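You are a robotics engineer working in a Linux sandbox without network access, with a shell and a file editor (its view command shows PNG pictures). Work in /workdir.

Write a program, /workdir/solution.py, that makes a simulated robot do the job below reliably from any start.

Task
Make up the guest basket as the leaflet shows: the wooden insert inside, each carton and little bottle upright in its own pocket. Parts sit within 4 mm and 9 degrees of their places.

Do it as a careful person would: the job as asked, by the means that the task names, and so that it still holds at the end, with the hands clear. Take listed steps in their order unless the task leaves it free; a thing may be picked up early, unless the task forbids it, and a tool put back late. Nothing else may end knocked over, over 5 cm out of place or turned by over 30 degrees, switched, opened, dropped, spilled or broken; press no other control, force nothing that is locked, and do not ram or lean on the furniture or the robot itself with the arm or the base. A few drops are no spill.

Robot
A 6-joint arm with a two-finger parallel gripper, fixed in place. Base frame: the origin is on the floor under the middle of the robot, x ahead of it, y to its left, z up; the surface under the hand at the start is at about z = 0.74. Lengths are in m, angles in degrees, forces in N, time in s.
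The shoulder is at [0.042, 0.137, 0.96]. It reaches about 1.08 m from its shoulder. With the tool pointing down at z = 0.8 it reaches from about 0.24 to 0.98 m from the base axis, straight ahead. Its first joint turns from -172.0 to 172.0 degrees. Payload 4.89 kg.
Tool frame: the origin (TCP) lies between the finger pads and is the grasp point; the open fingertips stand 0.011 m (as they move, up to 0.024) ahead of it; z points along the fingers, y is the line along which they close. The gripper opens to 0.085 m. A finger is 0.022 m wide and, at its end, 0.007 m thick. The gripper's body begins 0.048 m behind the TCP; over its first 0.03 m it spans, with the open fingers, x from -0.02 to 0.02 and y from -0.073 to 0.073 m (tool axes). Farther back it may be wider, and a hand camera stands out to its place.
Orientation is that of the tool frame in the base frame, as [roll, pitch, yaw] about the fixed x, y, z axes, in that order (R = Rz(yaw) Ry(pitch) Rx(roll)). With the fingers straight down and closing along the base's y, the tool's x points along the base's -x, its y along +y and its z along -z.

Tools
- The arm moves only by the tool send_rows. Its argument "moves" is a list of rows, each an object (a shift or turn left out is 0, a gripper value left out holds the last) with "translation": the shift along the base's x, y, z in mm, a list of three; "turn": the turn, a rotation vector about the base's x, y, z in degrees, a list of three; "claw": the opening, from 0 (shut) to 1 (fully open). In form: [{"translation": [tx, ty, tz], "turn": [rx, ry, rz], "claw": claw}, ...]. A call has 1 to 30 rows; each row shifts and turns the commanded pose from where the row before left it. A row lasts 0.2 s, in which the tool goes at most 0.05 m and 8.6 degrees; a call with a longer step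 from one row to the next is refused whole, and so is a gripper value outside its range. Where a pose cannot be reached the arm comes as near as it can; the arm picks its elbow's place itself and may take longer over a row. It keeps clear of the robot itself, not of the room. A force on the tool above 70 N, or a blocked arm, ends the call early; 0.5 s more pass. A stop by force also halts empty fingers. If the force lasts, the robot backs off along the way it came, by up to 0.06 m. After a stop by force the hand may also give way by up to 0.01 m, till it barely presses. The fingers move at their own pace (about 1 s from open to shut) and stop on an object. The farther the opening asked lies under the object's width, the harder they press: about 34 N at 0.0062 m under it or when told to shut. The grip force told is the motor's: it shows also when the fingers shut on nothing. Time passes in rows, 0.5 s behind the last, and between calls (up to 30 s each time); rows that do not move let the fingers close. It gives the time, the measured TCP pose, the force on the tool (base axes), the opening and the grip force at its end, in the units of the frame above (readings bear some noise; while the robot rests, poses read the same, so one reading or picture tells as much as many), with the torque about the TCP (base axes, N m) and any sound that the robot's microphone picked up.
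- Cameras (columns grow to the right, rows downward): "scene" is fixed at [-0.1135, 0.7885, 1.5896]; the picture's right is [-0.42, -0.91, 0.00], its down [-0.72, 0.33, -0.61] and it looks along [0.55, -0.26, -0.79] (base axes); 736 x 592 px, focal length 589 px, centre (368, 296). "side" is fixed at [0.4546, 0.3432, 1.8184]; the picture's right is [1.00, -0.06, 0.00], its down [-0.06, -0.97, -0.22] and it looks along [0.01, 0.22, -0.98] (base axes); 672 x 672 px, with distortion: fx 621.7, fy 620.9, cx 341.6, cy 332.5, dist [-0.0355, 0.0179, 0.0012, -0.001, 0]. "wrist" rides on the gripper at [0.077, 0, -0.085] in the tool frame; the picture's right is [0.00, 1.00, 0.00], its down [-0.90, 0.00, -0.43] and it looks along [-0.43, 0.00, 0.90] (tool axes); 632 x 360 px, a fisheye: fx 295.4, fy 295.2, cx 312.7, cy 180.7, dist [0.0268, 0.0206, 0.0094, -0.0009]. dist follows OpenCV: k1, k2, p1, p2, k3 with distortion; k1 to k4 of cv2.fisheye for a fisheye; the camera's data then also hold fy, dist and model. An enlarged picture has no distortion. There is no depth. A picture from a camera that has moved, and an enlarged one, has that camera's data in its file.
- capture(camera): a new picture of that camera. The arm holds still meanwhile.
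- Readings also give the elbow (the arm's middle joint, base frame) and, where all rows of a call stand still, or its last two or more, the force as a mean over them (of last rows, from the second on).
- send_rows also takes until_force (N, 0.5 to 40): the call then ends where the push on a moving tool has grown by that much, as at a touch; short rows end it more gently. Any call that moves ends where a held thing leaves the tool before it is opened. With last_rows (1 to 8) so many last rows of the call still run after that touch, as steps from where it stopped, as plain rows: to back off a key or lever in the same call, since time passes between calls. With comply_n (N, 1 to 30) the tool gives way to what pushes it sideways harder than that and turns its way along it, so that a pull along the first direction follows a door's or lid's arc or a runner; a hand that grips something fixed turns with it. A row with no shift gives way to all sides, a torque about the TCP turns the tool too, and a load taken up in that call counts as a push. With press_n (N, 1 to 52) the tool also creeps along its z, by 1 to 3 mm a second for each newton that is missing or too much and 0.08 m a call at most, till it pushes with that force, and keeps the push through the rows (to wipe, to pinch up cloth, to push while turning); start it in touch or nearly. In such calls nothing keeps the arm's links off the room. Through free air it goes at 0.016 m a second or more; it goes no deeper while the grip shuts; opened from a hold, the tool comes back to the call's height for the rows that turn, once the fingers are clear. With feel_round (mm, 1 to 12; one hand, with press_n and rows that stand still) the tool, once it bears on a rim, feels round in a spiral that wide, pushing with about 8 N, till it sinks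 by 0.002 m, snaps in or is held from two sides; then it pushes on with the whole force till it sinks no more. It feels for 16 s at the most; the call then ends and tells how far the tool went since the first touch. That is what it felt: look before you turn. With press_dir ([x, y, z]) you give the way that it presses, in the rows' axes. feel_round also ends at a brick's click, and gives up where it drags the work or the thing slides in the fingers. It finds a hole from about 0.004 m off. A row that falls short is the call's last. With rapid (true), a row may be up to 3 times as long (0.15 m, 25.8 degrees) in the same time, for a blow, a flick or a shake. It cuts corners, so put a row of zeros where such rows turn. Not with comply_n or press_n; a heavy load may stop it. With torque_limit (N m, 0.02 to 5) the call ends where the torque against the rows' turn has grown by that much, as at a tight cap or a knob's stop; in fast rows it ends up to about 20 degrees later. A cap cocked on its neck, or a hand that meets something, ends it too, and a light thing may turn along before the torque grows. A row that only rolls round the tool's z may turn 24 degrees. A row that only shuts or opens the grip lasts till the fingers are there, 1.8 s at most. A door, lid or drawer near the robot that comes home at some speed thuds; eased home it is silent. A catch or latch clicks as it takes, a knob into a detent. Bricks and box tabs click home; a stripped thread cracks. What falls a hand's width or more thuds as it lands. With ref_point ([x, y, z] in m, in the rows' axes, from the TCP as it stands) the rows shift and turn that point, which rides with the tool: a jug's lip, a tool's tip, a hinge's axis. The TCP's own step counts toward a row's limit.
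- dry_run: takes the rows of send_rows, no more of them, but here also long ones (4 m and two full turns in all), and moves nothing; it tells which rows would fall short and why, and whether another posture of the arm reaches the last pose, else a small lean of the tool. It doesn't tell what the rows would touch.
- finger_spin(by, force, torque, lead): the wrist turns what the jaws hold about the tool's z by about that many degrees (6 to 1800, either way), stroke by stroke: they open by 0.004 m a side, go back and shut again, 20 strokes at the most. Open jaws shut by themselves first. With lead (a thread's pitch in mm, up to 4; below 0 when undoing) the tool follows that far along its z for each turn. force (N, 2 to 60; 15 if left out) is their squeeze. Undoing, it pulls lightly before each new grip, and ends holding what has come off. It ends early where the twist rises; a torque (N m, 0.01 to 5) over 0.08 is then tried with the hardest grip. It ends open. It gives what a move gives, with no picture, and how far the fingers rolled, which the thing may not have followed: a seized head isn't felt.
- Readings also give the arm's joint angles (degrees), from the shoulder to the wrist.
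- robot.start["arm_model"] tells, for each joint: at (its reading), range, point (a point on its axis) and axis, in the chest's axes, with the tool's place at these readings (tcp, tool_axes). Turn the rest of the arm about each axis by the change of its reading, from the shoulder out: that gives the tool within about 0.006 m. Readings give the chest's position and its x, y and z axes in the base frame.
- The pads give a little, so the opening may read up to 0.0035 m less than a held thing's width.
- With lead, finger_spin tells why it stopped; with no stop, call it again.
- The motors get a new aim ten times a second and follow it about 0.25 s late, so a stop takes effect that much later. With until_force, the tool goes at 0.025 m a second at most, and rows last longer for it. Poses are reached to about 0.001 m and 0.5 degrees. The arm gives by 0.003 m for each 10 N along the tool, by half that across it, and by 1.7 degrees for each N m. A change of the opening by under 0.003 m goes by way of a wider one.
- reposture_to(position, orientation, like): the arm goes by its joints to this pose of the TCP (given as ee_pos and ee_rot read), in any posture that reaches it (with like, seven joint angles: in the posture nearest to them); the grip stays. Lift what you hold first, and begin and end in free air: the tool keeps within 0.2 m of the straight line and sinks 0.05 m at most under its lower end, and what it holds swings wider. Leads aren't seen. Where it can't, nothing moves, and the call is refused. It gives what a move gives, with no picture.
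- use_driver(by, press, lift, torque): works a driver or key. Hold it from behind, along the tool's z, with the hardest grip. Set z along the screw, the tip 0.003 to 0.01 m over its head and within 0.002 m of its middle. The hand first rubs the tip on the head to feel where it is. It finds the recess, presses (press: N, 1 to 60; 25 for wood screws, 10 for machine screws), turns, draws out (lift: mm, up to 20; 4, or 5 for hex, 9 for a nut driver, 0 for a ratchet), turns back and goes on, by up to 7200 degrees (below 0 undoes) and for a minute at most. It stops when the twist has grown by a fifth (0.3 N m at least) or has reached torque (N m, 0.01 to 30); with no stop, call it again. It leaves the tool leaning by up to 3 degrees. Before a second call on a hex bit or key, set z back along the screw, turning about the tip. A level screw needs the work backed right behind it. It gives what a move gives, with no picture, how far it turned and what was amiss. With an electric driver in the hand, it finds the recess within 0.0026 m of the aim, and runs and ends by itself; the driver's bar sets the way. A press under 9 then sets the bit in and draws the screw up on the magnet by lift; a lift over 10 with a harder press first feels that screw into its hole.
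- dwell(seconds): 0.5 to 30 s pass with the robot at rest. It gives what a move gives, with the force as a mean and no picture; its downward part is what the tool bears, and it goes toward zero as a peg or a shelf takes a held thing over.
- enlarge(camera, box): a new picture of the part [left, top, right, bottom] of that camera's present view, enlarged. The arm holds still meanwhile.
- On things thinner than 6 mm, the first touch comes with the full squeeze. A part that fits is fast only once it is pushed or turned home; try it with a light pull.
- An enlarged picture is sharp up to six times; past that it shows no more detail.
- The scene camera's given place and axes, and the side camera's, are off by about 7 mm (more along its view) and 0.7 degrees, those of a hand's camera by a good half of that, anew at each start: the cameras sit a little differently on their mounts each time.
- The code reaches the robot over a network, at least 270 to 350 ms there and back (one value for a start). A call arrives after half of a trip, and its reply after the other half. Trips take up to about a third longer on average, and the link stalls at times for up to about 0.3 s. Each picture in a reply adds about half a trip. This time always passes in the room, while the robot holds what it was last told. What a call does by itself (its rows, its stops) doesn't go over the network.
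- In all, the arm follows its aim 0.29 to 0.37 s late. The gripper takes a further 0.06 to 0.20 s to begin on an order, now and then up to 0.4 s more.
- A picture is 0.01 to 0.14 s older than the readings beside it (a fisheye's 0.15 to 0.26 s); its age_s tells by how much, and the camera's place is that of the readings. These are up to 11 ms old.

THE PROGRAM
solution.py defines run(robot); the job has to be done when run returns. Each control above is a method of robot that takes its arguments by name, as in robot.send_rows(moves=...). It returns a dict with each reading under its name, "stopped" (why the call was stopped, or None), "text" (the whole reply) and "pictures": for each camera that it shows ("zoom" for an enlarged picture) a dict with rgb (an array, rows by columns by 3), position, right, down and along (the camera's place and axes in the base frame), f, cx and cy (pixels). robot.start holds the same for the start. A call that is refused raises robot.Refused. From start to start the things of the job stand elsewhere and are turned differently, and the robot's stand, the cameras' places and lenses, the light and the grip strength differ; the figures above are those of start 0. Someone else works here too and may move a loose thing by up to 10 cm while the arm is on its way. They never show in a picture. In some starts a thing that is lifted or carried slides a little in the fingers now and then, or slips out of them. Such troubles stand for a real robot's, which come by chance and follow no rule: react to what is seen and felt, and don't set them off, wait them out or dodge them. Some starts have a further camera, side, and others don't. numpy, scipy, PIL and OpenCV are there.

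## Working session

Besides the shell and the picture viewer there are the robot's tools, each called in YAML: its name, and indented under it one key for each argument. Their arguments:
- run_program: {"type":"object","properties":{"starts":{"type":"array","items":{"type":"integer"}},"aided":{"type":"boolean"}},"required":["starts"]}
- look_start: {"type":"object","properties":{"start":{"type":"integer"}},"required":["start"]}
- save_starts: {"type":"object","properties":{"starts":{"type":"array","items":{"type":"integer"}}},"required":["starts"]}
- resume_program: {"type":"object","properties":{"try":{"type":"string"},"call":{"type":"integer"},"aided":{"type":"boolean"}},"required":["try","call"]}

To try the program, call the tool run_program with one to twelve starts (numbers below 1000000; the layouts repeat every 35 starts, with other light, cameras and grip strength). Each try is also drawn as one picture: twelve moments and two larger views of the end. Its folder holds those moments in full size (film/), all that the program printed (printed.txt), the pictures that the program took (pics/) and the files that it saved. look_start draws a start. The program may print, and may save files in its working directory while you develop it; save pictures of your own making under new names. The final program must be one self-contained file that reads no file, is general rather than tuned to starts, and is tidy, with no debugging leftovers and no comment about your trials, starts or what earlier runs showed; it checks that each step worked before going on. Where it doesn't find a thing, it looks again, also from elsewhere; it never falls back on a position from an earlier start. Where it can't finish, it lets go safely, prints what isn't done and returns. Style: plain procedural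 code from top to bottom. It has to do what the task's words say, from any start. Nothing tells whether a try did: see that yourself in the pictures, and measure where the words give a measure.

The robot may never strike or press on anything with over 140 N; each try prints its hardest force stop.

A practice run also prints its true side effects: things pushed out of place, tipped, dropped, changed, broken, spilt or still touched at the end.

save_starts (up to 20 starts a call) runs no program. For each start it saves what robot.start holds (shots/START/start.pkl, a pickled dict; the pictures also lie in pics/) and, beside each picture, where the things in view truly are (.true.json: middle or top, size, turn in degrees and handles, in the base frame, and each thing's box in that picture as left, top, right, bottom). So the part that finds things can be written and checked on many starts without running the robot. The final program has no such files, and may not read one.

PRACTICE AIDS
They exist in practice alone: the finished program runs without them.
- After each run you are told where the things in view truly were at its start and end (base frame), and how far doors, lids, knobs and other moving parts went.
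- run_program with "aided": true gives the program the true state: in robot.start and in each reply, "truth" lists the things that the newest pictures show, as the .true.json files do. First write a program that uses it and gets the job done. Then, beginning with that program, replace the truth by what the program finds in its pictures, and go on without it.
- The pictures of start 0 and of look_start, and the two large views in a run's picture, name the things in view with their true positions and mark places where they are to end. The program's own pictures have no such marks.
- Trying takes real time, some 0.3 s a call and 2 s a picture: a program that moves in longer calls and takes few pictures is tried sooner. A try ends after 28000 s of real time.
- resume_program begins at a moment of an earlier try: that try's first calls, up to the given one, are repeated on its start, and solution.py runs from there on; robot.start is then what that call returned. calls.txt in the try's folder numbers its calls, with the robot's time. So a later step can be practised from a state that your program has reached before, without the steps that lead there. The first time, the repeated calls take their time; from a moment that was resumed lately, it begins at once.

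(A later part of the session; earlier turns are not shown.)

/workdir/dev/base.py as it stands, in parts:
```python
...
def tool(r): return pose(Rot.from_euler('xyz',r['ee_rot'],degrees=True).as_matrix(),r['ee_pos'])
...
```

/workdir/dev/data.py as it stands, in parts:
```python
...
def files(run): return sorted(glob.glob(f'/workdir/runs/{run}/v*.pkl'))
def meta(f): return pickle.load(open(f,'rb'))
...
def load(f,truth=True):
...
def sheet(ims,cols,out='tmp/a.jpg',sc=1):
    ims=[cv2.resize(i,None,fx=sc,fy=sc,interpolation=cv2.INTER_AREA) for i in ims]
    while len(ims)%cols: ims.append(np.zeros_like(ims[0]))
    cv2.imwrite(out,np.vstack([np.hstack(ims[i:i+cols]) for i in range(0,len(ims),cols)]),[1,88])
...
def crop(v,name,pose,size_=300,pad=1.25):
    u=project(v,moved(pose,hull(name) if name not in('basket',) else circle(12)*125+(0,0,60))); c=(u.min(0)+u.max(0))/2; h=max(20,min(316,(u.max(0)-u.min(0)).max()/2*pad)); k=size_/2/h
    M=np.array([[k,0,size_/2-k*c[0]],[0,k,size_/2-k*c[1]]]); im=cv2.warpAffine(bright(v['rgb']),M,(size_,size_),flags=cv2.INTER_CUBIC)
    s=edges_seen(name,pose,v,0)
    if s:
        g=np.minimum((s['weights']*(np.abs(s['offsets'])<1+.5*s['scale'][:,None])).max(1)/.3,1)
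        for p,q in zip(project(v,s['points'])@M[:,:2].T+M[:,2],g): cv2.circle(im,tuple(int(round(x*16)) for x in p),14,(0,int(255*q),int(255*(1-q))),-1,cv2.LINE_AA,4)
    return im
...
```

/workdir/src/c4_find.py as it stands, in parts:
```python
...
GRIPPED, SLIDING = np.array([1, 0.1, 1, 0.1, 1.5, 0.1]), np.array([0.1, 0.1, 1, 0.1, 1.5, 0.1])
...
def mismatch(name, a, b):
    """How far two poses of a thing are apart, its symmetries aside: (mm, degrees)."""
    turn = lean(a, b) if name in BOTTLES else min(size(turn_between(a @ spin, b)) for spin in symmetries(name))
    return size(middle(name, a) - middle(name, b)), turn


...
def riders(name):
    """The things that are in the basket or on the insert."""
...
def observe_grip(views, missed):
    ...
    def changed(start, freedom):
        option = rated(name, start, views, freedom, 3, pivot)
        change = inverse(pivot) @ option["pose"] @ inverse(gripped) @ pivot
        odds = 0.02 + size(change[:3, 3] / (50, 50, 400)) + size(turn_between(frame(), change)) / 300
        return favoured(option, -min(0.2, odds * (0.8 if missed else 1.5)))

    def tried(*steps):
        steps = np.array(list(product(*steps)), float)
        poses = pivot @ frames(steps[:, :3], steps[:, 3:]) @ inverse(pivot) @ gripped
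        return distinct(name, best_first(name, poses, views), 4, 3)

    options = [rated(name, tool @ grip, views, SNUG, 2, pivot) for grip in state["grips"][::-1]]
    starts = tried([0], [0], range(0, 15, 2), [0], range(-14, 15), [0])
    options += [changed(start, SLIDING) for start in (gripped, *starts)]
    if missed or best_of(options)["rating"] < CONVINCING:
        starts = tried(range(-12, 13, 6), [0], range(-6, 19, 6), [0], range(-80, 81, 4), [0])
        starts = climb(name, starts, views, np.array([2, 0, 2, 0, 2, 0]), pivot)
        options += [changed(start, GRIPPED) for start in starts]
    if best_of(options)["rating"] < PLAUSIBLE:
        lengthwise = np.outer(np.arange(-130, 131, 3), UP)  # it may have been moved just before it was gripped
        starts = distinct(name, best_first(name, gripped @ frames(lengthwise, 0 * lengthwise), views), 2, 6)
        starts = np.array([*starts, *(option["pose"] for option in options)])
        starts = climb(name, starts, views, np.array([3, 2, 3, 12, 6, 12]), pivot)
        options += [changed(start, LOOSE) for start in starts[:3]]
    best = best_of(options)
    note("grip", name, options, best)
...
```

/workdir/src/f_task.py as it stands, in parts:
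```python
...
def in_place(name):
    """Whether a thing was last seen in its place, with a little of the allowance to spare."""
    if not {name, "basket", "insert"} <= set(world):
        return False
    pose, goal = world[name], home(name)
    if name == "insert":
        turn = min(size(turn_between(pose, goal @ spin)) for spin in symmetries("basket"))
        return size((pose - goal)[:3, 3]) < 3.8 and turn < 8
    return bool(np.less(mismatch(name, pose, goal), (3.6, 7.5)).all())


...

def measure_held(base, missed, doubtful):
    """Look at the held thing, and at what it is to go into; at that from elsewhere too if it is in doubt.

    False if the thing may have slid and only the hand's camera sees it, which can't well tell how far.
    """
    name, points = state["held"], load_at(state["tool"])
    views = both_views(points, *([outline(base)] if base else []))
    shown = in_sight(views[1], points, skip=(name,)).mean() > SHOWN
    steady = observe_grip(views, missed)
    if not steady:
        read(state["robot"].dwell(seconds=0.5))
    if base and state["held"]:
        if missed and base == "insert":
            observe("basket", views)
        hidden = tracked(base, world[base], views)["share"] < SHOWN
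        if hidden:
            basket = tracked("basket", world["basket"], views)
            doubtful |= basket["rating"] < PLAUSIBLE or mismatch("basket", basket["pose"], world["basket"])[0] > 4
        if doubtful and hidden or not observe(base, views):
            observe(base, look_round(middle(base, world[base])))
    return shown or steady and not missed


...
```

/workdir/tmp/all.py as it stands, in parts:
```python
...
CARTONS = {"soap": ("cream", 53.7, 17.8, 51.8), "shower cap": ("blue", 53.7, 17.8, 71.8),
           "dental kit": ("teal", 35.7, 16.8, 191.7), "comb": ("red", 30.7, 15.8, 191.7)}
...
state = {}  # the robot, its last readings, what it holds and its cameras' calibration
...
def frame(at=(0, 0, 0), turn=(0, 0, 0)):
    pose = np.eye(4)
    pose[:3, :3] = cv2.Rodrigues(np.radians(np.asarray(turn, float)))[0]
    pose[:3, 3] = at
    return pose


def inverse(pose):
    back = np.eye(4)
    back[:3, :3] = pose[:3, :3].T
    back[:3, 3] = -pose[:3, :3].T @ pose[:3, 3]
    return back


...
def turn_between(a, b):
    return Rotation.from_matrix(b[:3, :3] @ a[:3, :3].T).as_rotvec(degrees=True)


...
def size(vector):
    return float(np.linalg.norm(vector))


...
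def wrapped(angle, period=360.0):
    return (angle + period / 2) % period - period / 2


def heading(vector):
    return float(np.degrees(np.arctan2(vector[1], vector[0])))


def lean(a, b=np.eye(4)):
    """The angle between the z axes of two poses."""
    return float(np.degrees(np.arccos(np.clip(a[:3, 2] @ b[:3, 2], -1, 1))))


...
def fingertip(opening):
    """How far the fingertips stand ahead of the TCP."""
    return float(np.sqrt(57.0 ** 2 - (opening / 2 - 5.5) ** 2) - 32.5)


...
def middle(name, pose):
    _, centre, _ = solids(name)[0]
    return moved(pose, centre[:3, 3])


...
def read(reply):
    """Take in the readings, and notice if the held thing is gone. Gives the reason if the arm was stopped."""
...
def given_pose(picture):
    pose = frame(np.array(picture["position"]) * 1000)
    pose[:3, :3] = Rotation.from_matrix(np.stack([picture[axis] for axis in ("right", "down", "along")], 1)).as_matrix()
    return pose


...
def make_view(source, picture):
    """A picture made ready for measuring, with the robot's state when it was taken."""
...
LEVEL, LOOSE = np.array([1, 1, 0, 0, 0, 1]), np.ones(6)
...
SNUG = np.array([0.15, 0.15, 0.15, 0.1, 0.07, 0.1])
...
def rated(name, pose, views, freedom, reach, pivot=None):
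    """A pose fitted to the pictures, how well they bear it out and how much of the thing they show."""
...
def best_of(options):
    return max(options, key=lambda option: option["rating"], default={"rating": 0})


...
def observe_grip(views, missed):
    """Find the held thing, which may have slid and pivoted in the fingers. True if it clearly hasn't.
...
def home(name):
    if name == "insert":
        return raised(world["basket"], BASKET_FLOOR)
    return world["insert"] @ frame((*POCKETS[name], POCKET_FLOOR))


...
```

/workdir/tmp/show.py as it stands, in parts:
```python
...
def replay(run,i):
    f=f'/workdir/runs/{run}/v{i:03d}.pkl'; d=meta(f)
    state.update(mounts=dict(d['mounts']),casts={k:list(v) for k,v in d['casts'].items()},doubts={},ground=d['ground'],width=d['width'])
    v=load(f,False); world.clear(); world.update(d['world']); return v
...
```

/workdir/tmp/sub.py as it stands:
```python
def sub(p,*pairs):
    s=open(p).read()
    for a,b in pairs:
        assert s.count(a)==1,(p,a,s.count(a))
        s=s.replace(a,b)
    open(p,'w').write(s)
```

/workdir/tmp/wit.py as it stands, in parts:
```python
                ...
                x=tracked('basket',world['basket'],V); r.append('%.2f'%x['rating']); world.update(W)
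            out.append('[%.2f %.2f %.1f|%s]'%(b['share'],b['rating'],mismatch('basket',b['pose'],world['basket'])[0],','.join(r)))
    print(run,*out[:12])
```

```bash
cd /workdir && export OMP_NUM_THREADS=1 OPENBLAS_NUM_THREADS=1 && cat dev/data.py | head -70; cat tmp/show.py
```

```text
import sys,glob,pickle,time,os,json
for f in ['a_model','b_motion','c_camera','c2_looks','c3_fit','c4_find','d_plan','f_task']:
    if os.path.exists(f'/workdir/src/{f}.py'): exec(compile(open(f'/workdir/src/{f}.py').read(),f,'exec'))
np.set_printoptions(precision=2, suppress=True, linewidth=200)
def note(*a): pass
def from_truth(n,t):
    c=np.array(t['centre'])*1000; h=t['size'][2]*1000
    if n=='leaflet': return frame((c[0],c[1],TABLE),(0,0,t['yaw']))@frame((0,-96,0))
    if t['tilt']==90 and is_long(n):
        c[2]=TABLE+CARTONS[n][2]/2; return frame(c,(0,0,t['yaw']))@frame(turn=(-90,0,0))@frame((0,0,-CARTONS[n][3]/2))
    if t['tilt']>1: return None
    return frame((c[0],c[1],t['foot_top_z'][0]*1000),(0,0,t['yaw']))
def files(run): return sorted(glob.glob(f'/workdir/runs/{run}/v*.pkl'))
def meta(f): return pickle.load(open(f,'rb'))
def begin(run):
    state.update(casts={'wrist':[],'scene':[]},doubts=dict(MOUNT_DOUBTS),held=None); world.clear()
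    d=meta(files(run)[0]); m=MOUNT.copy(); m[:3,:3]=(inverse(d['tool'])@given_pose(d))[:3,:3]
    state['mounts']={'wrist':m}
    S=sorted(glob.glob(f'/workdir/runs/{run}/s*.pkl'))
    if S: state['mounts']['scene']=given_pose(meta(S[0]))
def load(f,truth=True):
    d=meta(f); d['rgb']=cv2.imread(f[:-3]+'png')[:,:,::-1].copy()
    state.update(tool=d['tool'],opening=d['opening'],held=d['held'],grip=d['grip'])
    d['true']={n:from_truth(n,t) for n,t in d['truth'].items()}
    if truth:
        world.clear(); world.update(d['world'])
        world.update({n:p for n,p in d['true'].items() if p is not None and n!=d['held']})
    v=make_view(d.get('source','scene' if os.path.basename(f)[0]=='s' else 'wrist'),d); v['d']=d; v['rgb']=d['rgb']
    return v
def bright(rgb): return (255*(rgb[:,:,::-1]/255.)**.6).astype(np.uint8).copy()
def sheet(ims,cols,out='tmp/a.jpg',sc=1):
    ims=[cv2.resize(i,None,fx=sc,fy=sc,interpolation=cv2.INTER_AREA) for i in ims]
    while len(ims)%cols: ims.append(np.zeros_like(ims[0]))
    cv2.imwrite(out,np.vstack([np.hstack(ims[i:i+cols]) for i in range(0,len(ims),cols)]),[1,88])
RUNS=['010_start0','010_start1']+[f'011_start{i}' for i in range(2,14)]
def draw(v,name,pose,im=None,k=1):
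    im=bright(v['rgb']) if im is None else im
    s=edges_seen(name,pose,v,0)
    if s:
        g=np.minimum((s['weights']*(np.abs(s['offsets'])<1+.5*s['scale'][:,None])).max(1)/.3,1)
        for u,q in zip(project(v,s['points']),g): cv2.circle(im,tuple(int(round(x*16)) for x in u*k+(k-1)/2),16,(0,int(255*q),int(255*(1-q))),-1,cv2.LINE_AA,4)
    return im
def crop(v,name,pose,size_=300,pad=1.25):
    u=project(v,moved(pose,hull(name) if name not in('basket',) else circle(12)*125+(0,0,60))); c=(u.min(0)+u.max(0))/2; h=max(20,min(316,(u.max(0)-u.min(0)).max()/2*pad)); k=size_/2/h
    M=np.array([[k,0,size_/2-k*c[0]],[0,k,size_/2-k*c[1]]]); im=cv2.warpAffine(bright(v['rgb']),M,(size_,size_),flags=cv2.INTER_CUBIC)
    s=edges_seen(name,pose,v,0)
    if s:
        g=np.minimum((s['weights']*(np.abs(s['offsets'])<1+.5*s['scale'][:,None])).max(1)/.3,1)
        for p,q in zip(project(v,s['points'])@M[:,:2].T+M[:,2],g): cv2.circle(im,tuple(int(round(x*16)) for x in p),14,(0,int(255*q),int(255*(1-q))),-1,cv2.LINE_AA,4)
    return im
def label(im,t): cv2.putText(im,t,(3,13),0,0.42,(0,0,0),3); cv2.putText(im,t,(3,13),0,0.42,(0,255,255),1); return im
def offs(a,b):
    return np.r_[a[:3,3]-b[:3,3],turn_between(b,a)]
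# show.py run first last step : the pictures with the believed poses drawn in
exec(open('dev/data.py').read())
def replay(run,i):
    f=f'/workdir/runs/{run}/v{i:03d}.pkl'; d=meta(f)
    state.update(mounts=dict(d['mounts']),casts={k:list(v) for k,v in d['casts'].items()},doubts={},ground=d['ground'],width=d['width'])
    v=load(f,False); world.clear(); world.update(d['world']); return v
if __name__=='__main__':
    run=sys.argv[1]; ims=[]
    for i in map(int,sys.argv[3:]):
        v=replay(run,i); n=state['held'] if sys.argv[2]=='held' else sys.argv[2]
        if n=='-': im=cv2.resize(bright(v['rgb']),(400,400),interpolation=cv2.INTER_AREA)
        else: im=crop(v,n,state['tool']@state['grip'] if n==state['held'] else world[n],400,1.8)
        ims.append(label(im,'%d %s'%(i,v['source'])))
    sheet(ims,4)
```

```bash
cd /workdir && export OMP_NUM_THREADS=1 OPENBLAS_NUM_THREADS=1 && cat > tmp/r1000.py <<'E'
exec(open('tmp/show.py').read().split("if __name__")[0])
P='runs/025_start1000/pics/'
def pic(n):
    d=json.load(open(P+n+'.json')); d['rgb']=cv2.imread(P+n+'.png')[:,:,::-1].copy(); return d
v=replay('026_start1000',11); d=meta('runs/026_start1000/v011.pkl')
given=inverse(d['tool'])@given_pose(d)
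g0=state['grip']; print('grip',g0)
def views(a,b):
    w=pic(a); state['tool']=given_pose(w)@inverse(given)
    return [make_view('wrist',w),make_view('scene',pic(b))]
ims=[]
for a,b in [('031_zoom','032_zoom'),('037_zoom','038_zoom')]:
    V=views(a,b); tool=state['tool']
    if a[:3]=='031': state.update(grip=g0,grips=[g0])
    p0=tool@g0
    best=best_of([rated('insert',p0@frame((0,12,0),(0,0,s))@frame((0,-12,0)),V,LOOSE,3) for s in range(-12,13,3)])
    x=inverse(p0)@best['pose']; print('true change',x[:3,3],turn_between(np.eye(4),x),best['rating'])
    print('steady',observe_grip(V,False)); x=inverse(p0)@tool@state['grip']; print('found change',x[:3,3],turn_between(np.eye(4),x), rated('insert',tool@state['grip'],V,SNUG*0.01,2)['rating'])
    ims+=[crop(u,'insert',tool@state['grip'],500) for u in V]
sheet(ims,2)
E
python3 tmp/r1000.py
```

```text
grip [[-0.71 -0.71 -0.    9.57]
 [-0.71  0.71  0.   -8.49]
 [ 0.    0.   -1.   69.58]
 [ 0.    0.    0.    1.  ]]
true change [ 8.5   3.37 -0.76] [ 0.7  -0.43  2.71] 0.38732668974973156
steady False
found change [ 8.44  3.38 -0.53] [ 0.29 -0.12 39.07] 0.9188613674594556Traceback (most recent call last):
  File "/workdir/tmp/r1000.py", line 19, in <module>
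    ims+=[crop(u,'insert',tool@state['grip'],500) for u in V]
          ~~~~^^^^^^^^^^^^^^^^^^^^^^^^^^^^^^^^^^^
  File "<string>", line 45, in crop
KeyError: 'rgb'
```

View /workdir/tmp/a.jpg

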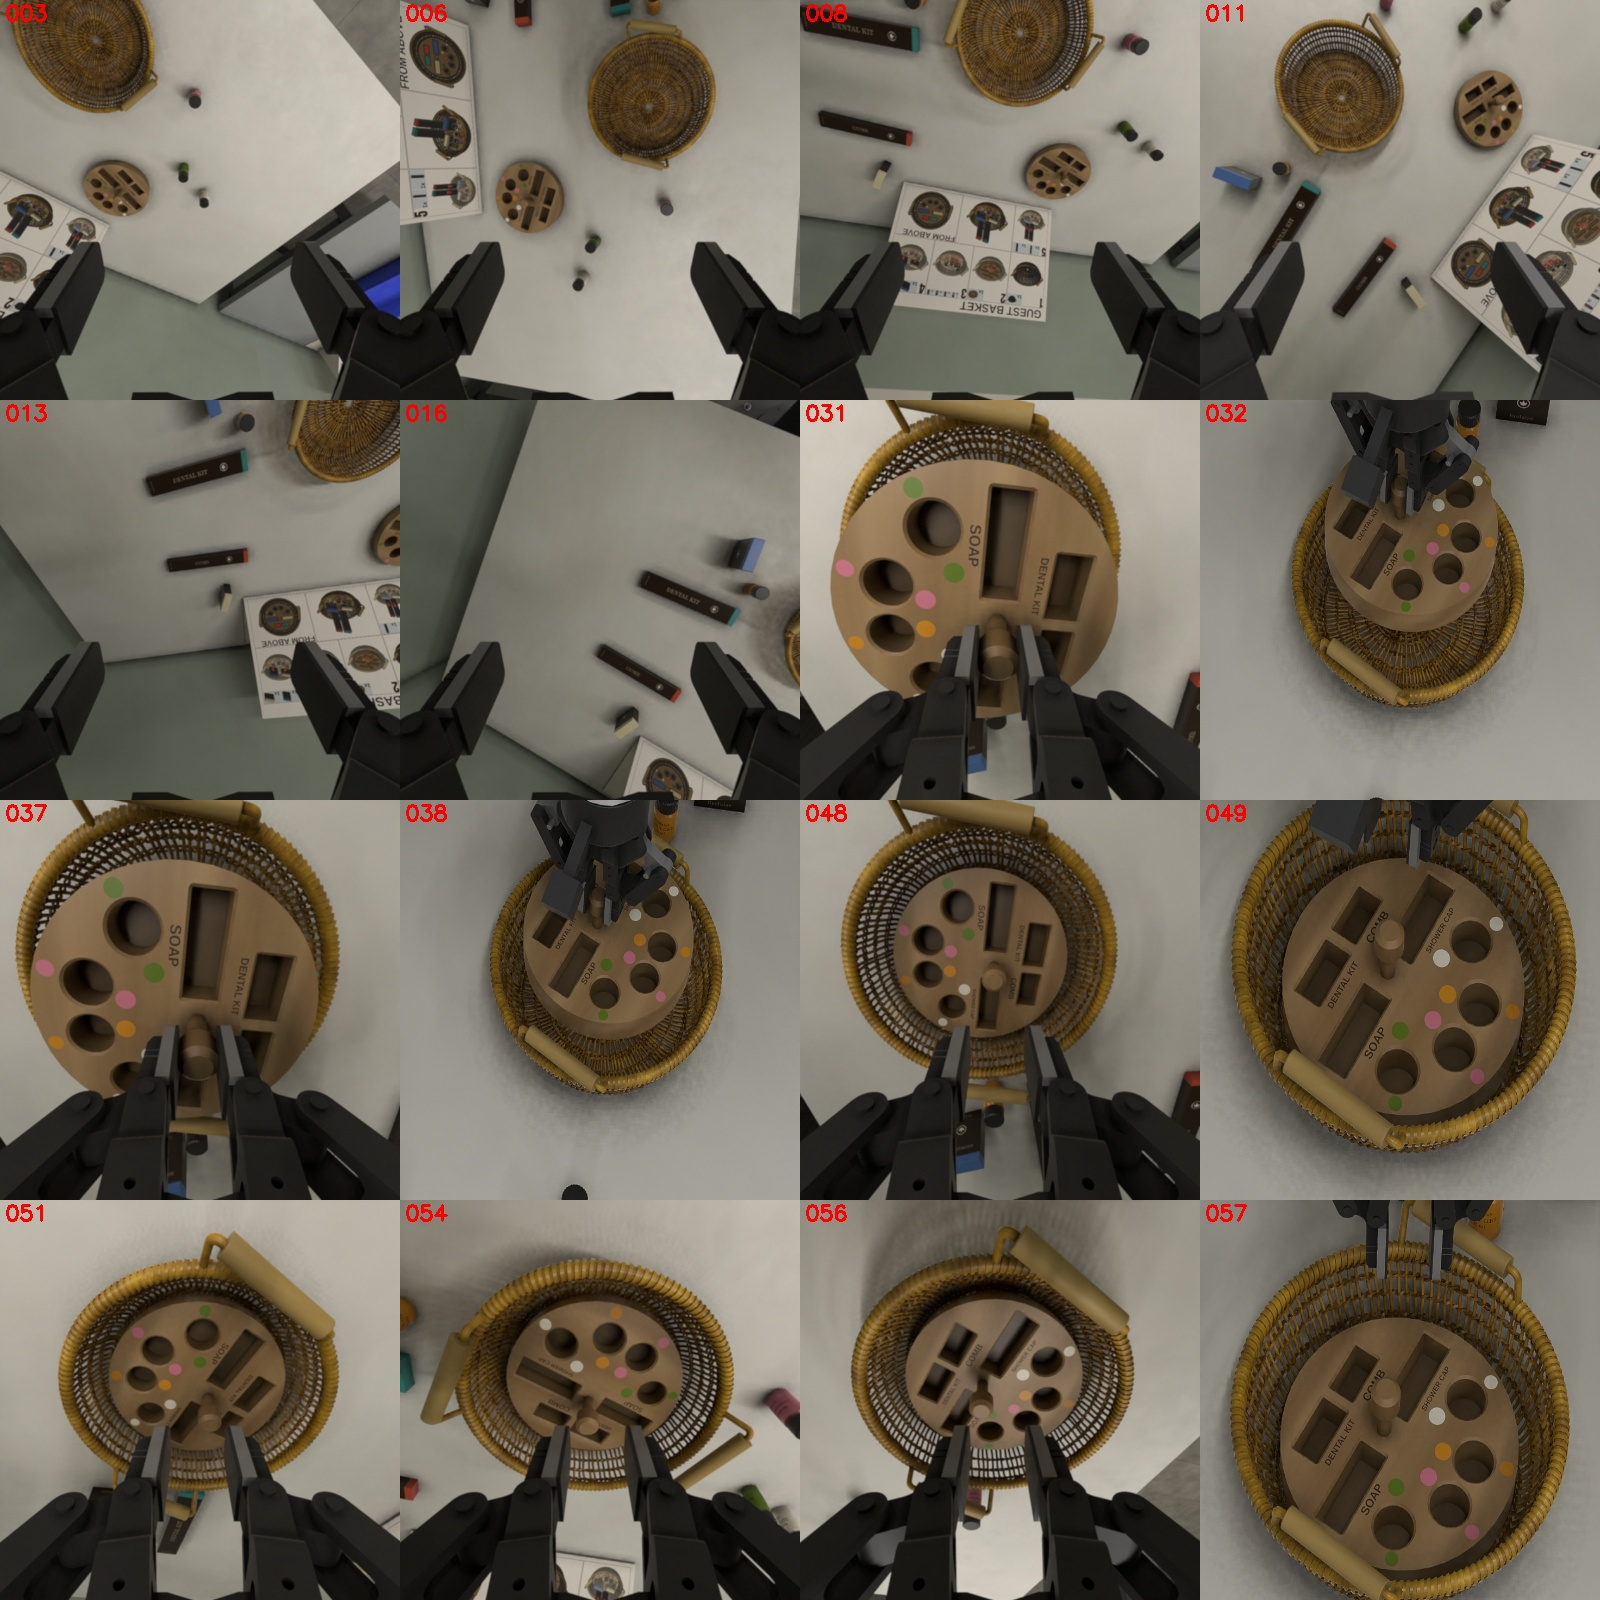

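```bash
cd /workdir && export OMP_NUM_THREADS=1 OPENBLAS_NUM_THREADS=1 && python3 - <<'E'
s=open('tmp/r1000.py').read()
s=s.replace("g0=state['grip']; print('grip',g0)","g0=state['grip']@frame((0,12,0),(0,0,45))@frame((0,-12,0))")
s=s.replace("return [make_view('wrist',w),make_view('scene',pic(b))]","return [dict(make_view('wrist',w),rgb=w['rgb']),dict(make_view('scene',pic(b)),rgb=pic(b)['rgb'])]")
open('tmp/r1000.py','w').write(s)
E
python3 tmp/r1000.py
```

```text
true change [-0.13 -0.07 -0.53] [ 0.22 -0.21 -5.92] 0.9189742812048749
steady False
found change [-0.15 -0.   -0.49] [ 0.03 -0.05  0.09] 0.5393135801638513
true change [-0.18 -0.04 -0.42] [ 0.25 -0.11 -6.01] 0.9198856385320605
steady False
found change [-0.21 -0.01 -0.35] [0.04 0.05 0.05] 0.5420824935337608
```

```bash
cd /workdir && export OMP_NUM_THREADS=1 OPENBLAS_NUM_THREADS=1 && cp -r src old/v7 && python3 - <<'E'
exec(open('tmp/sub.py').read())
sub('src/c4_find.py',('''    options += [changed(start, SLIDING) for start in (gripped, *starts)]
''','''    options += [changed(start, SLIDING) for start in (gripped, *starts)]
    if name == "insert":  # its knob is round, so it may spin as well
        starts = tried([0], [0], range(0, 9, 4), [0], range(-8, 9, 4), range(-45, 46, 3))
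        options += [changed(start, LOOSE) for start in starts]
'''))
sub('src/f_task.py',('''        return size((pose - goal)[:3, 3]) < 3.8 and turn < 8
''','''        return size((pose - goal)[:3, 3]) < 3.8 and turn < (8 if riders(name) else 4)  # empty, it is easily put right
'''))
E
python3 tmp/r1000.py
cat > tmp/ins.py <<'E'
exec(open('tmp/show.py').read().split("if __name__")[0])
runs=[os.path.basename(r) for r in sorted(glob.glob('runs/02[2-4]_*'))]
rng=np.random.default_rng(1); n=0
for run in runs[::2]:
    for i,f in enumerate(files(run)[:30]):
        d=meta(f)
        if d['held']=='insert' and d['source']=='wrist' and 'measure_held' in d['tag']:
            V=[replay(run,i),replay(run,i+1)]; tool=state['tool']; g=state['grip']
            ref=rated('insert',tool@g,V,LOOSE,3)['pose']; out=[]
            for s in (0,2,-4,9,-20,35):
                g0=g@frame((0,12,0),(0,0,s))@frame((0,-12,0)); state.update(grip=g0,grips=[g0])
                t=time.process_time(); st=observe_grip(V,False); m=mismatch('insert',ref,tool@state['grip'])
                out.append('%s%.1f/%.1f'%('S' if st else ' ',*m))
            print(run,i,*out,'%.1fs'%(time.process_time()-t),flush=True); break
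E
timeout 550 python3 -u tmp/ins.py
```

```text
true change [-0.13 -0.07 -0.53] [ 0.22 -0.21 -5.92] 0.9189742812048749
steady False
found change [-0.12 -0.07 -0.53] [ 0.22 -0.21 -5.93] 0.9188653118769196
true change [-0.18 -0.04 -0.42] [ 0.25 -0.11 -6.01] 0.9198856385320605
steady True
found change [-0.17 -0.04 -0.45] [ 0.23 -0.16 -5.98] 0.919574920554166
022_start45 11 S0.0/0.1 S0.1/0.5  0.0/0.0  0.0/0.0  0.0/0.0  0.0/0.0 0.6s
022_start49 11 S0.0/0.0 S0.1/0.3  0.0/0.0  0.0/0.0  0.0/0.0  0.0/0.0 0.6s
022_start51 11 S0.0/0.1 S0.1/0.2  0.0/0.2  0.0/0.0  0.0/0.0  0.0/0.0 1.1s
022_start53 11 S0.0/0.1 S0.1/0.2  0.0/0.0  0.0/0.0  0.0/0.0  0.0/0.0 1.0s
022_start55 11 S0.1/0.2 S0.1/0.4  0.0/0.0  0.0/0.0  0.0/0.0  0.0/0.0 0.6s
022_start60 11 S0.0/0.1 S0.1/0.2  0.0/0.2  0.0/0.0  0.0/0.0  0.0/0.0 0.9s
023_start44 11 S0.0/0.1 S0.1/0.3  0.0/0.0  0.0/0.0  0.0/0.0  0.0/0.0 0.9s
023_start48 11 S0.0/0.1 S0.1/0.3  0.0/0.0  0.0/0.0  0.0/0.0  0.0/0.0 0.6s
023_start57 11 S0.0/0.1 S0.1/0.2  0.1/0.2  0.0/0.0  0.0/0.0  0.0/0.0 1.1s
024_start101 11 S0.0/0.1 S0.1/0.3  0.0/0.0  0.0/0.0  0.0/0.0  0.0/0.0 1.0s
024_start65 11 S0.1/0.1 S0.1/0.3  0.0/0.1  0.0/0.0  0.0/0.0  0.0/0.0 1.0s
024_start68 18 S0.0/0.1  0.2/0.3  0.1/0.0  0.1/0.0  0.1/0.0  0.1/0.0 1.6s
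024_start80 11 S0.1/0.1 S0.2/0.5  0.0/0.0  0.0/0.0  0.0/0.0  0.0/0.0 0.7s
024_start87 11 S0.1/0.0 S0.1/0.3  0.1/0.2  0.0/0.0  0.0/0.0  0.0/0.0 0.7s
024_start90 11 S0.0/0.0 S0.1/0.3  0.1/0.2  0.0/0.0  0.0/0.0  0.0/0.0 0.8s
```

```bash
cd /workdir && awk '/plan soap/{f=1} /plan shower/{if(f)exit} f' runs/024_start103/log.txt | cut -c1-170 | head -50; echo; awk '/plan dental/{f=1} /plan comb/{if(f)exit} f' runs/024_start86/log.txt | grep -v "observe \(basket\|insert\)" | cut -c1-170 | head -70
```

```text
[292.7 148  44] plan soap STOP [727.7 303.3 740. ] cost 5.4 tilt 15 w 53.7 66.7 at [ 0.  -2.9 52.8] back [ 0.  0. 30.]
[304.7 151  44]    observe soap r 0.90 sh 1.00  change 0.9mm 0.3deg err [-0.3  0.5 -0.1] tilt 0.0/0 <take #68
[310.1 154  45]    observe soap r 0.92 sh 1.00  change 0.5mm 0.2deg err [ 0.2  0.4 -0.1] tilt 0.0/0 <take #70
[318.5 157  45] take soap True opening 53.7
[318.5 157  45] lower soap 29.4 181.3 0
[322.0 160  45]    grip soap r 0.94 sh 0.71 (0.94) change 0.2mm 0.1deg err [0.2 0.6 0.7] tilt 0.3/0 <measure_held #72
[322.0 160  45] lower soap 100.81 1.48 0
[330.0 164  45]    grip soap r 0.96 sh 0.71 (0.96) change 0.2mm 0.1deg err [-0.1  0.7 -0. ] tilt 0.4/0 <measure_held #74
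[330.0 164  45] lower soap 10.07 0.6 0
[334.9 166  45] down [ 0.1 -0.5  0.4] True
[341.2 171  46]    observe soap r 0.89 sh 1.00  change 0.9mm 0.1deg err [ 0.1  0.6 -0.1] tilt 0.0/0 <let_go #76
[341.2 171  46] next soap True 1
[341.2 171  48] plan soap home cost 3.5 tilt 0 w 17.8 30.8 at [14.   0.  57.2] back [ 0.  0. 30.]
[348.7 174  48]    observe soap r 0.78 sh 1.00  change 0.1mm 0.1deg err [ 0.2  0.6 -0.1] tilt 0.0/0 <take #78
[354.2 177  49]    observe soap r 0.79 sh 1.00  change 0.4mm 0.1deg err [ 0.5  0.3 -0.1] tilt 0.0/0 <take #80
[362.2 180  49] take soap True opening 17.9
[362.2 180  49] lower soap 19.9 343.38 0
[366.7 183  49]    grip soap r 0.84 sh 0.68 (0.78) change 1.5mm 2.4deg err [-0.2  0.5  0.3] tilt 2.3/3 <measure_held #82
[369.6 184  49]    observe insert r 0.85 sh 0.69  change 0.3mm 0.0deg err [ 0.3 -0.3  0. ] tilt 0.0/0 <measure_held #82
[369.6 184  49] !! SHOW soap
[374.4 187  50]    grip soap r 0.92 sh 0.68 (0.92) change 0.2mm 0.2deg err [ 0.1  0.3 -0.5] tilt 2.3/2 <show_held #84
[374.4 187  50]   shown at [316.8 763.8 912.6]
[374.4 187  50] lower soap 104.62 289.19 0
[380.0 190  51]    grip soap r 0.84 sh 0.68 (0.84) change 0.1mm 0.0deg err [ 0.3 -0.5 -0.2] tilt 0.1/0 <measure_held #86
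[380.0 190  51]    observe insert r 0.86 sh 0.67  change 0.2mm 0.0deg err [ 0.5 -0.3  0. ] tilt 0.0/0 <measure_held #86
[380.0 190  51] lower soap 92.88 0.43 0
[387.3 192  51] !! SLID soap [-1.3 -0.2  3.9]
[387.3 194  51]    grip soap r 0.72 sh 0.70 (0.65) change 2.8mm 0.9deg err [-0.7  0.6  0.8] tilt 1.0/7 <<<<< <measure_held #88
[390.3 195  52]    observe insert r 0.84 sh 0.63  change 0.1mm 0.0deg err [ 0.6 -0.4  0. ] tilt 0.0/0 <measure_held #88
[390.3 195  52] lower soap 26.11 1.25 0
[395.6 198  52] down [ 0.   0.8 19.3] True
[397.6 201  52]    grip soap r 0.75 sh 0.80 (0.72) change 7.7mm 7.8deg err [-2.9  3.4 -6.1] tilt 8.1/7 <<<<< <measure_held #90
[400.8 202  52]    observe basket r 0.83 sh 0.57  change 0.4mm 0.4deg err [ 0.3 -0.5  0. ] tilt 0.0/0 <measure_held #90
[400.8 202  53]    observe insert r 0.84 sh 0.68  change 0.2mm 0.1deg err [-0.3 -0.5  0. ] tilt 0.0/0 <measure_held #90
[400.8 202  53] lower soap 41.25 8.08 1
[403.0 203  53] !! MOVED basket [ 2. -2.  0.] tilt 0 hand at [-13.6  26.9  77. ]
[403.0 203  53] !! MOVED insert [ 4. -4.  0.] tilt 0 hand at [-13.6  26.9  83. ]
[403.0 203  53] !! MOVED shampoo [ 5. -1.  0.] tilt 0 hand at [38.4 13.9 85. ]
[403.0 203  53] !! MOVED conditioner [ 3. -2.  0.] tilt 0 hand at [29.4 51.9 85. ]
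[403.0 203  53] !! MOVED bath gel [ 3. -2.  0.] tilt 0 hand at [ 6.4 73.9 85. ]
[403.0 203  53] !! MOVED lotion [ 3. -4.  0.] tilt 0 hand at [-32.6  76.9  85. ]
[405.0 206  53]    grip soap r 0.73 sh 0.80 (0.73) change 0.1mm 0.0deg err [-2.5  2.5 -6.4] tilt 0.5/16 <<<<< <measure_held #92
[405.0 206  53]    observe insert r 0.79 sh 0.66  change 5.6mm 2.3deg err [0.2 0.1 0. ] tilt 0.0/0 <measure_held #92
[405.0 206  53] lower soap 28.66 5.4 1
[409.1 209  54]    grip soap r 0.69 sh 0.54 (0.62) change 8.3mm 15.4deg err [-0.3 -0.1  0.7] tilt 15.4/16 <measure_held #94
[412.2 210  54]    observe insert r 0.84 sh 0.76  change 0.2mm 0.1deg err [0.  0.1 0. ] tilt 0.0/0 <measure_held #94
[412.2 210  54] lower soap 101.79 15.39 1
[414.6 213  55]    grip soap r 0.85 sh 0.55 (0.85) change 0.1mm 0.0deg err [-0.5  0.1  0.6] tilt 0.1/0 <measure_held #96
[414.6 213  55]    observe insert r 0.85 sh 0.70  change 0.1mm 0.1deg err [-0.   0.2  0. ] tilt 0.0/0 <measure_held #96
[414.6 213  55] lower soap 93.73 0.87 1

[362.2 196  47] plan dental kit home cost 5.8 tilt 45 w 35.7 48.7 at [  0.   17.6 187.3] back [ 0.  0. 30.]
[370.4 199  47]    observe dental kit r 0.96 sh 1.00  change 0.3mm 0.1deg err [ 0.1 -0.2  0.4] tilt 90.0/90 <take #89
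[376.8 202  48]    observe dental kit r 0.94 sh 1.00  change 0.4mm 0.0deg err [0.3 0.1 0.4] tilt 90.0/90 <take #91
[384.1 205  48] take dental kit True opening 35.9
[384.1 205  48] lower dental kit 28.3 387.4 0
[391.0 206  48] !! SLID dental kit [-54.4   3.2  34.9]
[392.7 209  49]    grip dental kit r 0.56 sh 0.93 (0.27) change 66.3mm 37.7deg err [-0.1 -1.1 -0.4] tilt 37.8/38 <measure_held #93
[395.8 210  49] lower dental kit 126.97 123.82 0
[398.7 213  50]    grip dental kit r 0.70 sh 0.92 (0.70) change 0.8mm 0.4deg err [ 1.  -1.8 -0.7] tilt 0.1/0 <measure_held #95
[398.7 213  51] lower dental kit 94.43 1.41 0
[405.9 217  51]    grip dental kit r 0.71 sh 0.93 (0.71) change 0.5mm 0.3deg err [ 0.3 -0.6 -0.6] tilt 0.2/0 <measure_held #97
[405.9 217  52] lower dental kit 28.5 1.07 0
[411.2 219  52] down [ 0.3  0.2 20.8] True
[413.1 222  53]    grip dental kit r 0.75 sh 0.92 (0.72) change 1.2mm 1.6deg err [-0.1 -0.   0.5] tilt 0.2/0 <measure_held #99
[416.3 223  53] lower dental kit 51.66 1.5 1
[420.4 227  54]    grip dental kit r 0.89 sh 0.92 (0.89) change 0.2mm 0.7deg err [-0.1 -0.2 -0.3] tilt 0.6/1 <measure_held #101
[420.4 227  54] lower dental kit 28.89 1.31 1
[427.2 230  54] down [-0.3  0.  20.7] True
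[429.1 233  56]    grip dental kit r 0.90 sh 0.92 (0.90) change 0.1mm 0.7deg err [0.3 0.2 0.2] tilt 0.2/0 <measure_held #103
[429.1 233  56] lower dental kit 50.34 0.75 2
[435.1 237  57]    grip dental kit r 0.89 sh 0.92 (0.89) change 0.1mm 0.6deg err [0.1 0.2 0. ] tilt 0.3/0 <measure_held #105
[435.1 237  57] lower dental kit 28.16 0.54 2
[440.4 239  57] down [ 0.6 -1.4 22.2] True
[442.3 242  59]    grip dental kit r 0.90 sh 0.92 (0.90) change 0.1mm 0.7deg err [ 0.4 -0.2  0.3] tilt 0.3/0 <measure_held #107
[442.3 242  59] lower dental kit 49.41 1.72 3
[448.3 246  60]    grip dental kit r 0.88 sh 0.92 (0.88) change 0.1mm 0.7deg err [ 0.2 -0.6  0.4] tilt 0.2/0 <measure_held #109
[448.3 246  60] lower dental kit 29.55 1.73 3
[453.8 248  60] down [-0.5  0.5 20.5] True
[455.7 251  61]    grip dental kit r 0.90 sh 0.92 (0.90) change 0.3mm 0.7deg err [ 0.5 -0.2  0.3] tilt 0.3/0 <measure_held #111
[455.7 251  62] lower dental kit 48.5 1.39 4
[461.6 255  63]    grip dental kit r 0.86 sh 0.92 (0.86) change 0.2mm 0.7deg err [-0.   0.3  0.3] tilt 0.4/0 <measure_held #113
[461.6 255  63] lower dental kit 29.43 1.83 4
[468.4 257  63] down [-1.9 -1.2  0.4] True
[473.9 262  64]    observe dental kit r 0.98 sh 0.92  change 0.5mm 2.5deg err [-0.1  0.2 -0.2] tilt 0.3/0 <let_go #115
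[473.9 262  64] next comb True 0
```

```bash
cd /workdir && export OMP_NUM_THREADS=1 OPENBLAS_NUM_THREADS=1 && cat > tmp/r86.py <<'E'
exec(open('tmp/show.py').read().split("if __name__")[0])
run='024_start86'; ims=[]
for i in (94,96,98,100,102,104,106,108):
    V=[replay(run,i),replay(run,i+1)]; tool=state['tool']; g=state['grip']; n=state['held']
    pivot=tool@frame((0,0,fingertip(state['opening'])-12))
    a=rated(n,tool@g,V,SNUG,2,pivot); b=rated(n,tool@g,V,LOOSE,3,pivot)
    x=inverse(tool@g)@b['pose']; t=V[1]['d']['truth'][n]
    print(i,'%.2f %.2f'%(a['rating'],b['rating']),x[:3,3],turn_between(np.eye(4),x),'yaw believed %.1f loose %.1f true'%(heading((tool@g)[:3,0]),heading(b['pose'][:3,0])),t['yaw'],'pocket %.1f'%heading(home(n)[:3,0]),V[1]['d']['truth']['insert']['yaw'],'open',state['opening'])
    if i in(96,104): ims+=[crop(u,n,tool@g,500) for u in V]
sheet(ims,2)
E
python3 tmp/r86.py
```

```text
94 0.70 0.93 [ 0.99 -0.02  1.05] [-0.34 -0.22  6.52] yaw believed 43.3 loose 49.9 true -131.0 pocket 43.4 43.0 open 36.3
96 0.71 0.88 [1.24 1.67 0.81] [ 0.07 -0.23  6.16] yaw believed 43.4 loose 49.6 true -131.0 pocket 43.3 43.0 open 36.3
98 0.72 0.90 [0.8  0.35 0.93] [-0.25 -0.13  6.  ] yaw believed 43.5 loose 49.5 true -131.0 pocket 43.3 43.0 open 36.3
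100 0.89 0.88 [0.64 0.62 0.18] [ 0.14 -0.13  4.62] yaw believed 43.3 loose 47.9 true -132.0 pocket 43.3 43.0 open 36.3
102 0.91 0.90 [0.47 0.1  0.09] [ 0.01 -0.1   4.03] yaw believed 43.5 loose 47.5 true -133.0 pocket 43.3 43.0 open 36.3
104 0.90 0.89 [0.53 0.82 0.06] [ 0.23 -0.13  3.99] yaw believed 43.1 loose 47.1 true -133.0 pocket 43.4 43.0 open 36.3
106 0.89 0.88 [0.49 0.41 0.09] [ 0.11 -0.13  3.92] yaw believed 43.0 loose 46.9 true -133.0 pocket 43.5 43.0 open 36.3
108 0.88 0.88 [0.51 0.42 0.17] [ 0.1  -0.12  3.96] yaw believed 43.6 loose 47.5 true -133.0 pocket 43.3 43.0 open 36.3
```

```bash
cd /workdir && export OMP_NUM_THREADS=1 OPENBLAS_NUM_THREADS=1 && cat > tmp/loose.py <<'E'
exec(open('tmp/show.py').read().split("if __name__")[0])
runs=[os.path.basename(r) for r in sorted(glob.glob('runs/02[0-4]_*'))][int(sys.argv[1])::2]
R=[]
for run in runs:
    F=files(run); M=[meta(f) for f in F]
    for i,d in enumerate(M[:-2]):
        if d['held'] and d['held']!='insert' and d['source']=='wrist' and ('measure_held' in d['tag'] or 'show_held' in d['tag']) and M[i+1]['source']=='scene' and M[i+2]['held']==d['held'] or d['held'] and d['held']!='insert' and d['source']=='wrist' and 'measure_held' in d['tag'] and M[i+1]['source']=='scene':
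            V=[replay(run,i),replay(run,i+1)]; tool=state['tool']; n=state['held']
            g=M[i+2]['grip']  # the grip after this look
            if not('measure_held' in M[i+2]['tag'] or 'let_go' in M[i+2]['tag'] or 'show_held' in M[i+2]['tag']): continue
            state['grip']=g
            pivot=tool@frame((0,0,fingertip(state['opening'])-12))
            a=rated(n,tool@g,V,SNUG,2,pivot); b=rated(n,tool@g,V,LOOSE,3,pivot); t=V[1]['d']['truth'][n]
            def err(p):
                y=abs(wrapped(heading(p[:3,0])-t['yaw'],180)) if n in CARTONS and t['tilt']<10 else 0
                return size(middle(n,p)-np.array(t['centre'])*1000),abs(lean(p)-t['tilt']),y
            R.append((run,i,n,a['rating'],b['rating'],err(a['pose']),err(b['pose'])))
pickle.dump(R,open('tmp/loose%s.pkl'%sys.argv[1],'wb'))
E
(timeout 560 python3 tmp/loose.py 0 & timeout 560 python3 tmp/loose.py 1; wait); python3 - <<'E'
import pickle,numpy as np
R=pickle.load(open('tmp/loose0.pkl','rb'))+pickle.load(open('tmp/loose1.pkl','rb'))
print(len(R))
for r in sorted(R,key=lambda r:r[3]-r[4])[:45]: print(r[0],r[1],r[2],'%.2f %.2f'%r[3:5],np.round(r[5],1),np.round(r[6],1))
print()
for r in sorted(R,key=lambda r:-r[5][2])[:25]: print(r[0],r[1],r[2],'%.2f %.2f'%r[3:5],np.round(r[5],1),np.round(r[6],1))
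E
```

```text
1196
024_start86 94 dental kit 0.70 0.93 [2.2 0.3 5.4] [0.9 0.2 0.9]
024_start86 92 dental kit 0.73 0.93 [1.1 0.2 0. ] [0.3 0.1 0. ]
024_start86 96 dental kit 0.71 0.88 [0.5 0.3 5.2] [0.5 0.2 0.6]
022_start45 110 soap 0.72 0.87 [ 3.1 11.8  0. ] [ 2.3 10.7  0. ]
022_start45 118 soap 0.74 0.87 [ 2.7 11.9  0. ] [2.2 8.4 0. ]
022_start45 122 soap 0.74 0.87 [ 2.9 11.9  0. ] [2.1 8.5 0. ]
022_start45 116 soap 0.74 0.87 [ 2.5 11.8  0. ] [1.7 9.6 0. ]
022_start45 124 soap 0.75 0.88 [ 3.  11.7  0. ] [2.  9.8 0. ]
022_start45 106 soap 0.75 0.87 [ 3.1 11.8  0. ] [2.4 9.1 0. ]
021_start45 98 soap 0.77 0.89 [1.5 1.7 0.2] [4.6 2.  0.4]
022_start45 108 soap 0.75 0.87 [ 2.8 11.7  0. ] [1.9 8.3 0. ]
020_start45 146 soap 0.69 0.80 [1.8 3.3 0.1] [1.  0.1 0.1]
022_start45 126 soap 0.76 0.87 [ 2.4 11.7  0. ] [2.4 8.5 0. ]
022_start45 112 soap 0.75 0.84 [ 2.6 11.7  0. ] [2.6 8.1 0. ]
022_start45 65 soap 0.58 0.67 [ 8.4 11.9  0. ] [1.6 8.3 0. ]
022_start45 114 soap 0.73 0.82 [ 2.8 11.7  0. ] [ 2. 10.  0.]
022_start45 128 soap 0.79 0.87 [ 2.1 11.8  0. ] [ 2.  10.4  0. ]
022_start45 102 soap 0.74 0.82 [4. 8. 0.] [1.6 2.1 0. ]
020_start45 107 lotion 0.66 0.73 [27.9 29.7  0. ] [31.9 27.   0. ]
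022_start45 67 soap 0.69 0.75 [1.4 6.7 0. ] [1.7 3.7 0. ]
021_start45 100 soap 0.79 0.85 [1.5 1.5 0.2] [0.6 0.  0.1]
022_start45 120 soap 0.72 0.78 [ 3.1 11.9  0. ] [ 2.1 11.4  0. ]
022_start45 104 soap 0.79 0.85 [3.6 8.7 0.1] [1.7 4.5 0.1]
022_start45 81 soap 0.69 0.74 [ 4.3 10.6  0. ] [3.1 6.7 0. ]
024_start103 91 soap 0.73 0.78 [ 7.3 15.5  0. ] [ 6.1 13.   0. ]
021_start45 78 soap 0.78 0.84 [1.8 2.9 0.2] [0.9 1.1 0. ]
021_start45 102 soap 0.77 0.82 [1.7 2.6 0.7] [3.5 1.7 0.4]
021_start45 80 soap 0.79 0.84 [1.6 2.7 0.2] [0.6 0.4 0.1]
021_start45 88 soap 0.79 0.84 [2.  1.8 0.6] [0.7 0.3 0.5]
021_start36 69 soap 0.70 0.74 [0.3 0.6 0. ] [0.5 0.9 0.3]
020_start45 95 lotion 0.72 0.76 [33.7 31.9  0. ] [34. 31.  0.]
021_start45 92 soap 0.80 0.85 [1.  2.7 0.7] [0.5 0.3 0.7]
021_start45 76 soap 0.79 0.83 [1.6 2.7 0.2] [0.6 0.4 0.1]
021_start46 77 shower cap 0.56 0.60 [0.3 0.4 0.2] [0.6 1.4 0.2]
021_start45 86 soap 0.79 0.83 [1.4 2.9 0.2] [0.8 1.4 0.1]
022_start51 126 comb 0.83 0.87 [2.4 1.5 0.2] [0.8 0.5 1.1]
022_start50 37 conditioner 0.79 0.83 [0.3 0.1 0. ] [0.1 0.3 0. ]
020_start0 45 bath gel 0.72 0.76 [0.7 0.2 0. ] [1.1 0.4 0. ]
022_start52 92 dental kit 0.36 0.39 [94.7  0.8  0.4] [97.4  0.9  0.8]
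023_start64 63 bath gel 0.74 0.77 [0.2 0.2 0. ] [0.9 0.4 0. ]
023_start45 98 soap 0.83 0.86 [0.4 0.9 0.2] [0.6 1.  0.5]
022_start45 91 soap 0.87 0.90 [3.3 0.  0.4] [0.2 0.2 0.4]
023_start51 45 conditioner 0.78 0.81 [1.4 0.2 0. ] [1.  0.4 0. ]
021_start45 84 soap 0.78 0.81 [1.7 1.3 0.7] [0.6 0.6 0.6]
022_start57 72 soap 0.86 0.89 [2.7 0.3 0. ] [0.6 0.1 0. ]

024_start86 94 dental kit 0.70 0.93 [2.2 0.3 5.4] [0.9 0.2 0.9]
024_start86 96 dental kit 0.71 0.88 [0.5 0.3 5.2] [0.5 0.2 0.6]
024_start86 98 dental kit 0.90 0.90 [0.5 0.2 3.4] [1.  0.2 0.6]
024_start86 104 dental kit 0.90 0.89 [0.4 0.4 3.3] [0.7 0.4 0.1]
024_start86 100 dental kit 0.90 0.88 [0.3 0.4 3.3] [0.3 0.3 0.1]
024_start86 106 dental kit 0.89 0.88 [0.5 0.3 3.2] [0.6 0.3 0.1]
024_start86 108 dental kit 0.88 0.88 [0.6 0.2 2.8] [0.5 0.2 0.5]
024_start86 110 dental kit 0.89 0.90 [0.7 0.4 2.8] [0.8 0.3 0.4]
024_start86 112 dental kit 0.88 0.87 [0.4 0.4 2.8] [0.7 0.5 0.4]
024_start86 102 dental kit 0.91 0.90 [0.4 0.2 2.8] [0.8 0.2 0.5]
023_start44 119 dental kit 0.82 0.82 [0.6 0.2 1. ] [0.6 0.2 1.8]
024_start89 65 soap 0.95 0.95 [0.3 0.5 1. ] [0.4 0.5 0.5]
022_start49 122 comb 0.83 0.84 [0.9 0.4 1. ] [0.6 0.2 0.7]
020_start17 89 dental kit 0.85 0.86 [0.3 0.2 1. ] [0.3 0.2 1.5]
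022_start54 67 soap 0.95 0.96 [0.8 0.7 0.9] [0.9 0.4 0.5]
024_start103 120 dental kit 0.90 0.91 [0.6 0.1 0.9] [0.6 0.1 1.7]
020_start17 87 dental kit 0.85 0.85 [0.5 0.2 0.9] [0.5 0.2 1.5]
020_start66 98 dental kit 0.87 0.87 [0.4 0.2 0.9] [0.5 0.2 1.3]
020_start58 82 shower cap 0.93 0.93 [1.  0.5 0.8] [0.9 0.5 0.9]
020_start19 108 dental kit 0.93 0.92 [0.5 0.3 0.8] [0.6 0.4 0.4]
023_start45 140 comb 0.95 0.95 [0.6 0.4 0.7] [0.7 0.3 1.2]
021_start45 92 soap 0.80 0.85 [1.  2.7 0.7] [0.5 0.3 0.7]
021_start45 84 soap 0.78 0.81 [1.7 1.3 0.7] [0.6 0.6 0.6]
023_start44 85 soap 0.87 0.89 [1.4 1.5 0.7] [0.8 0.3 0.9]
022_start60 112 comb 0.91 0.90 [0.6 0.3 0.7] [0.3 0.3 2.3]
```

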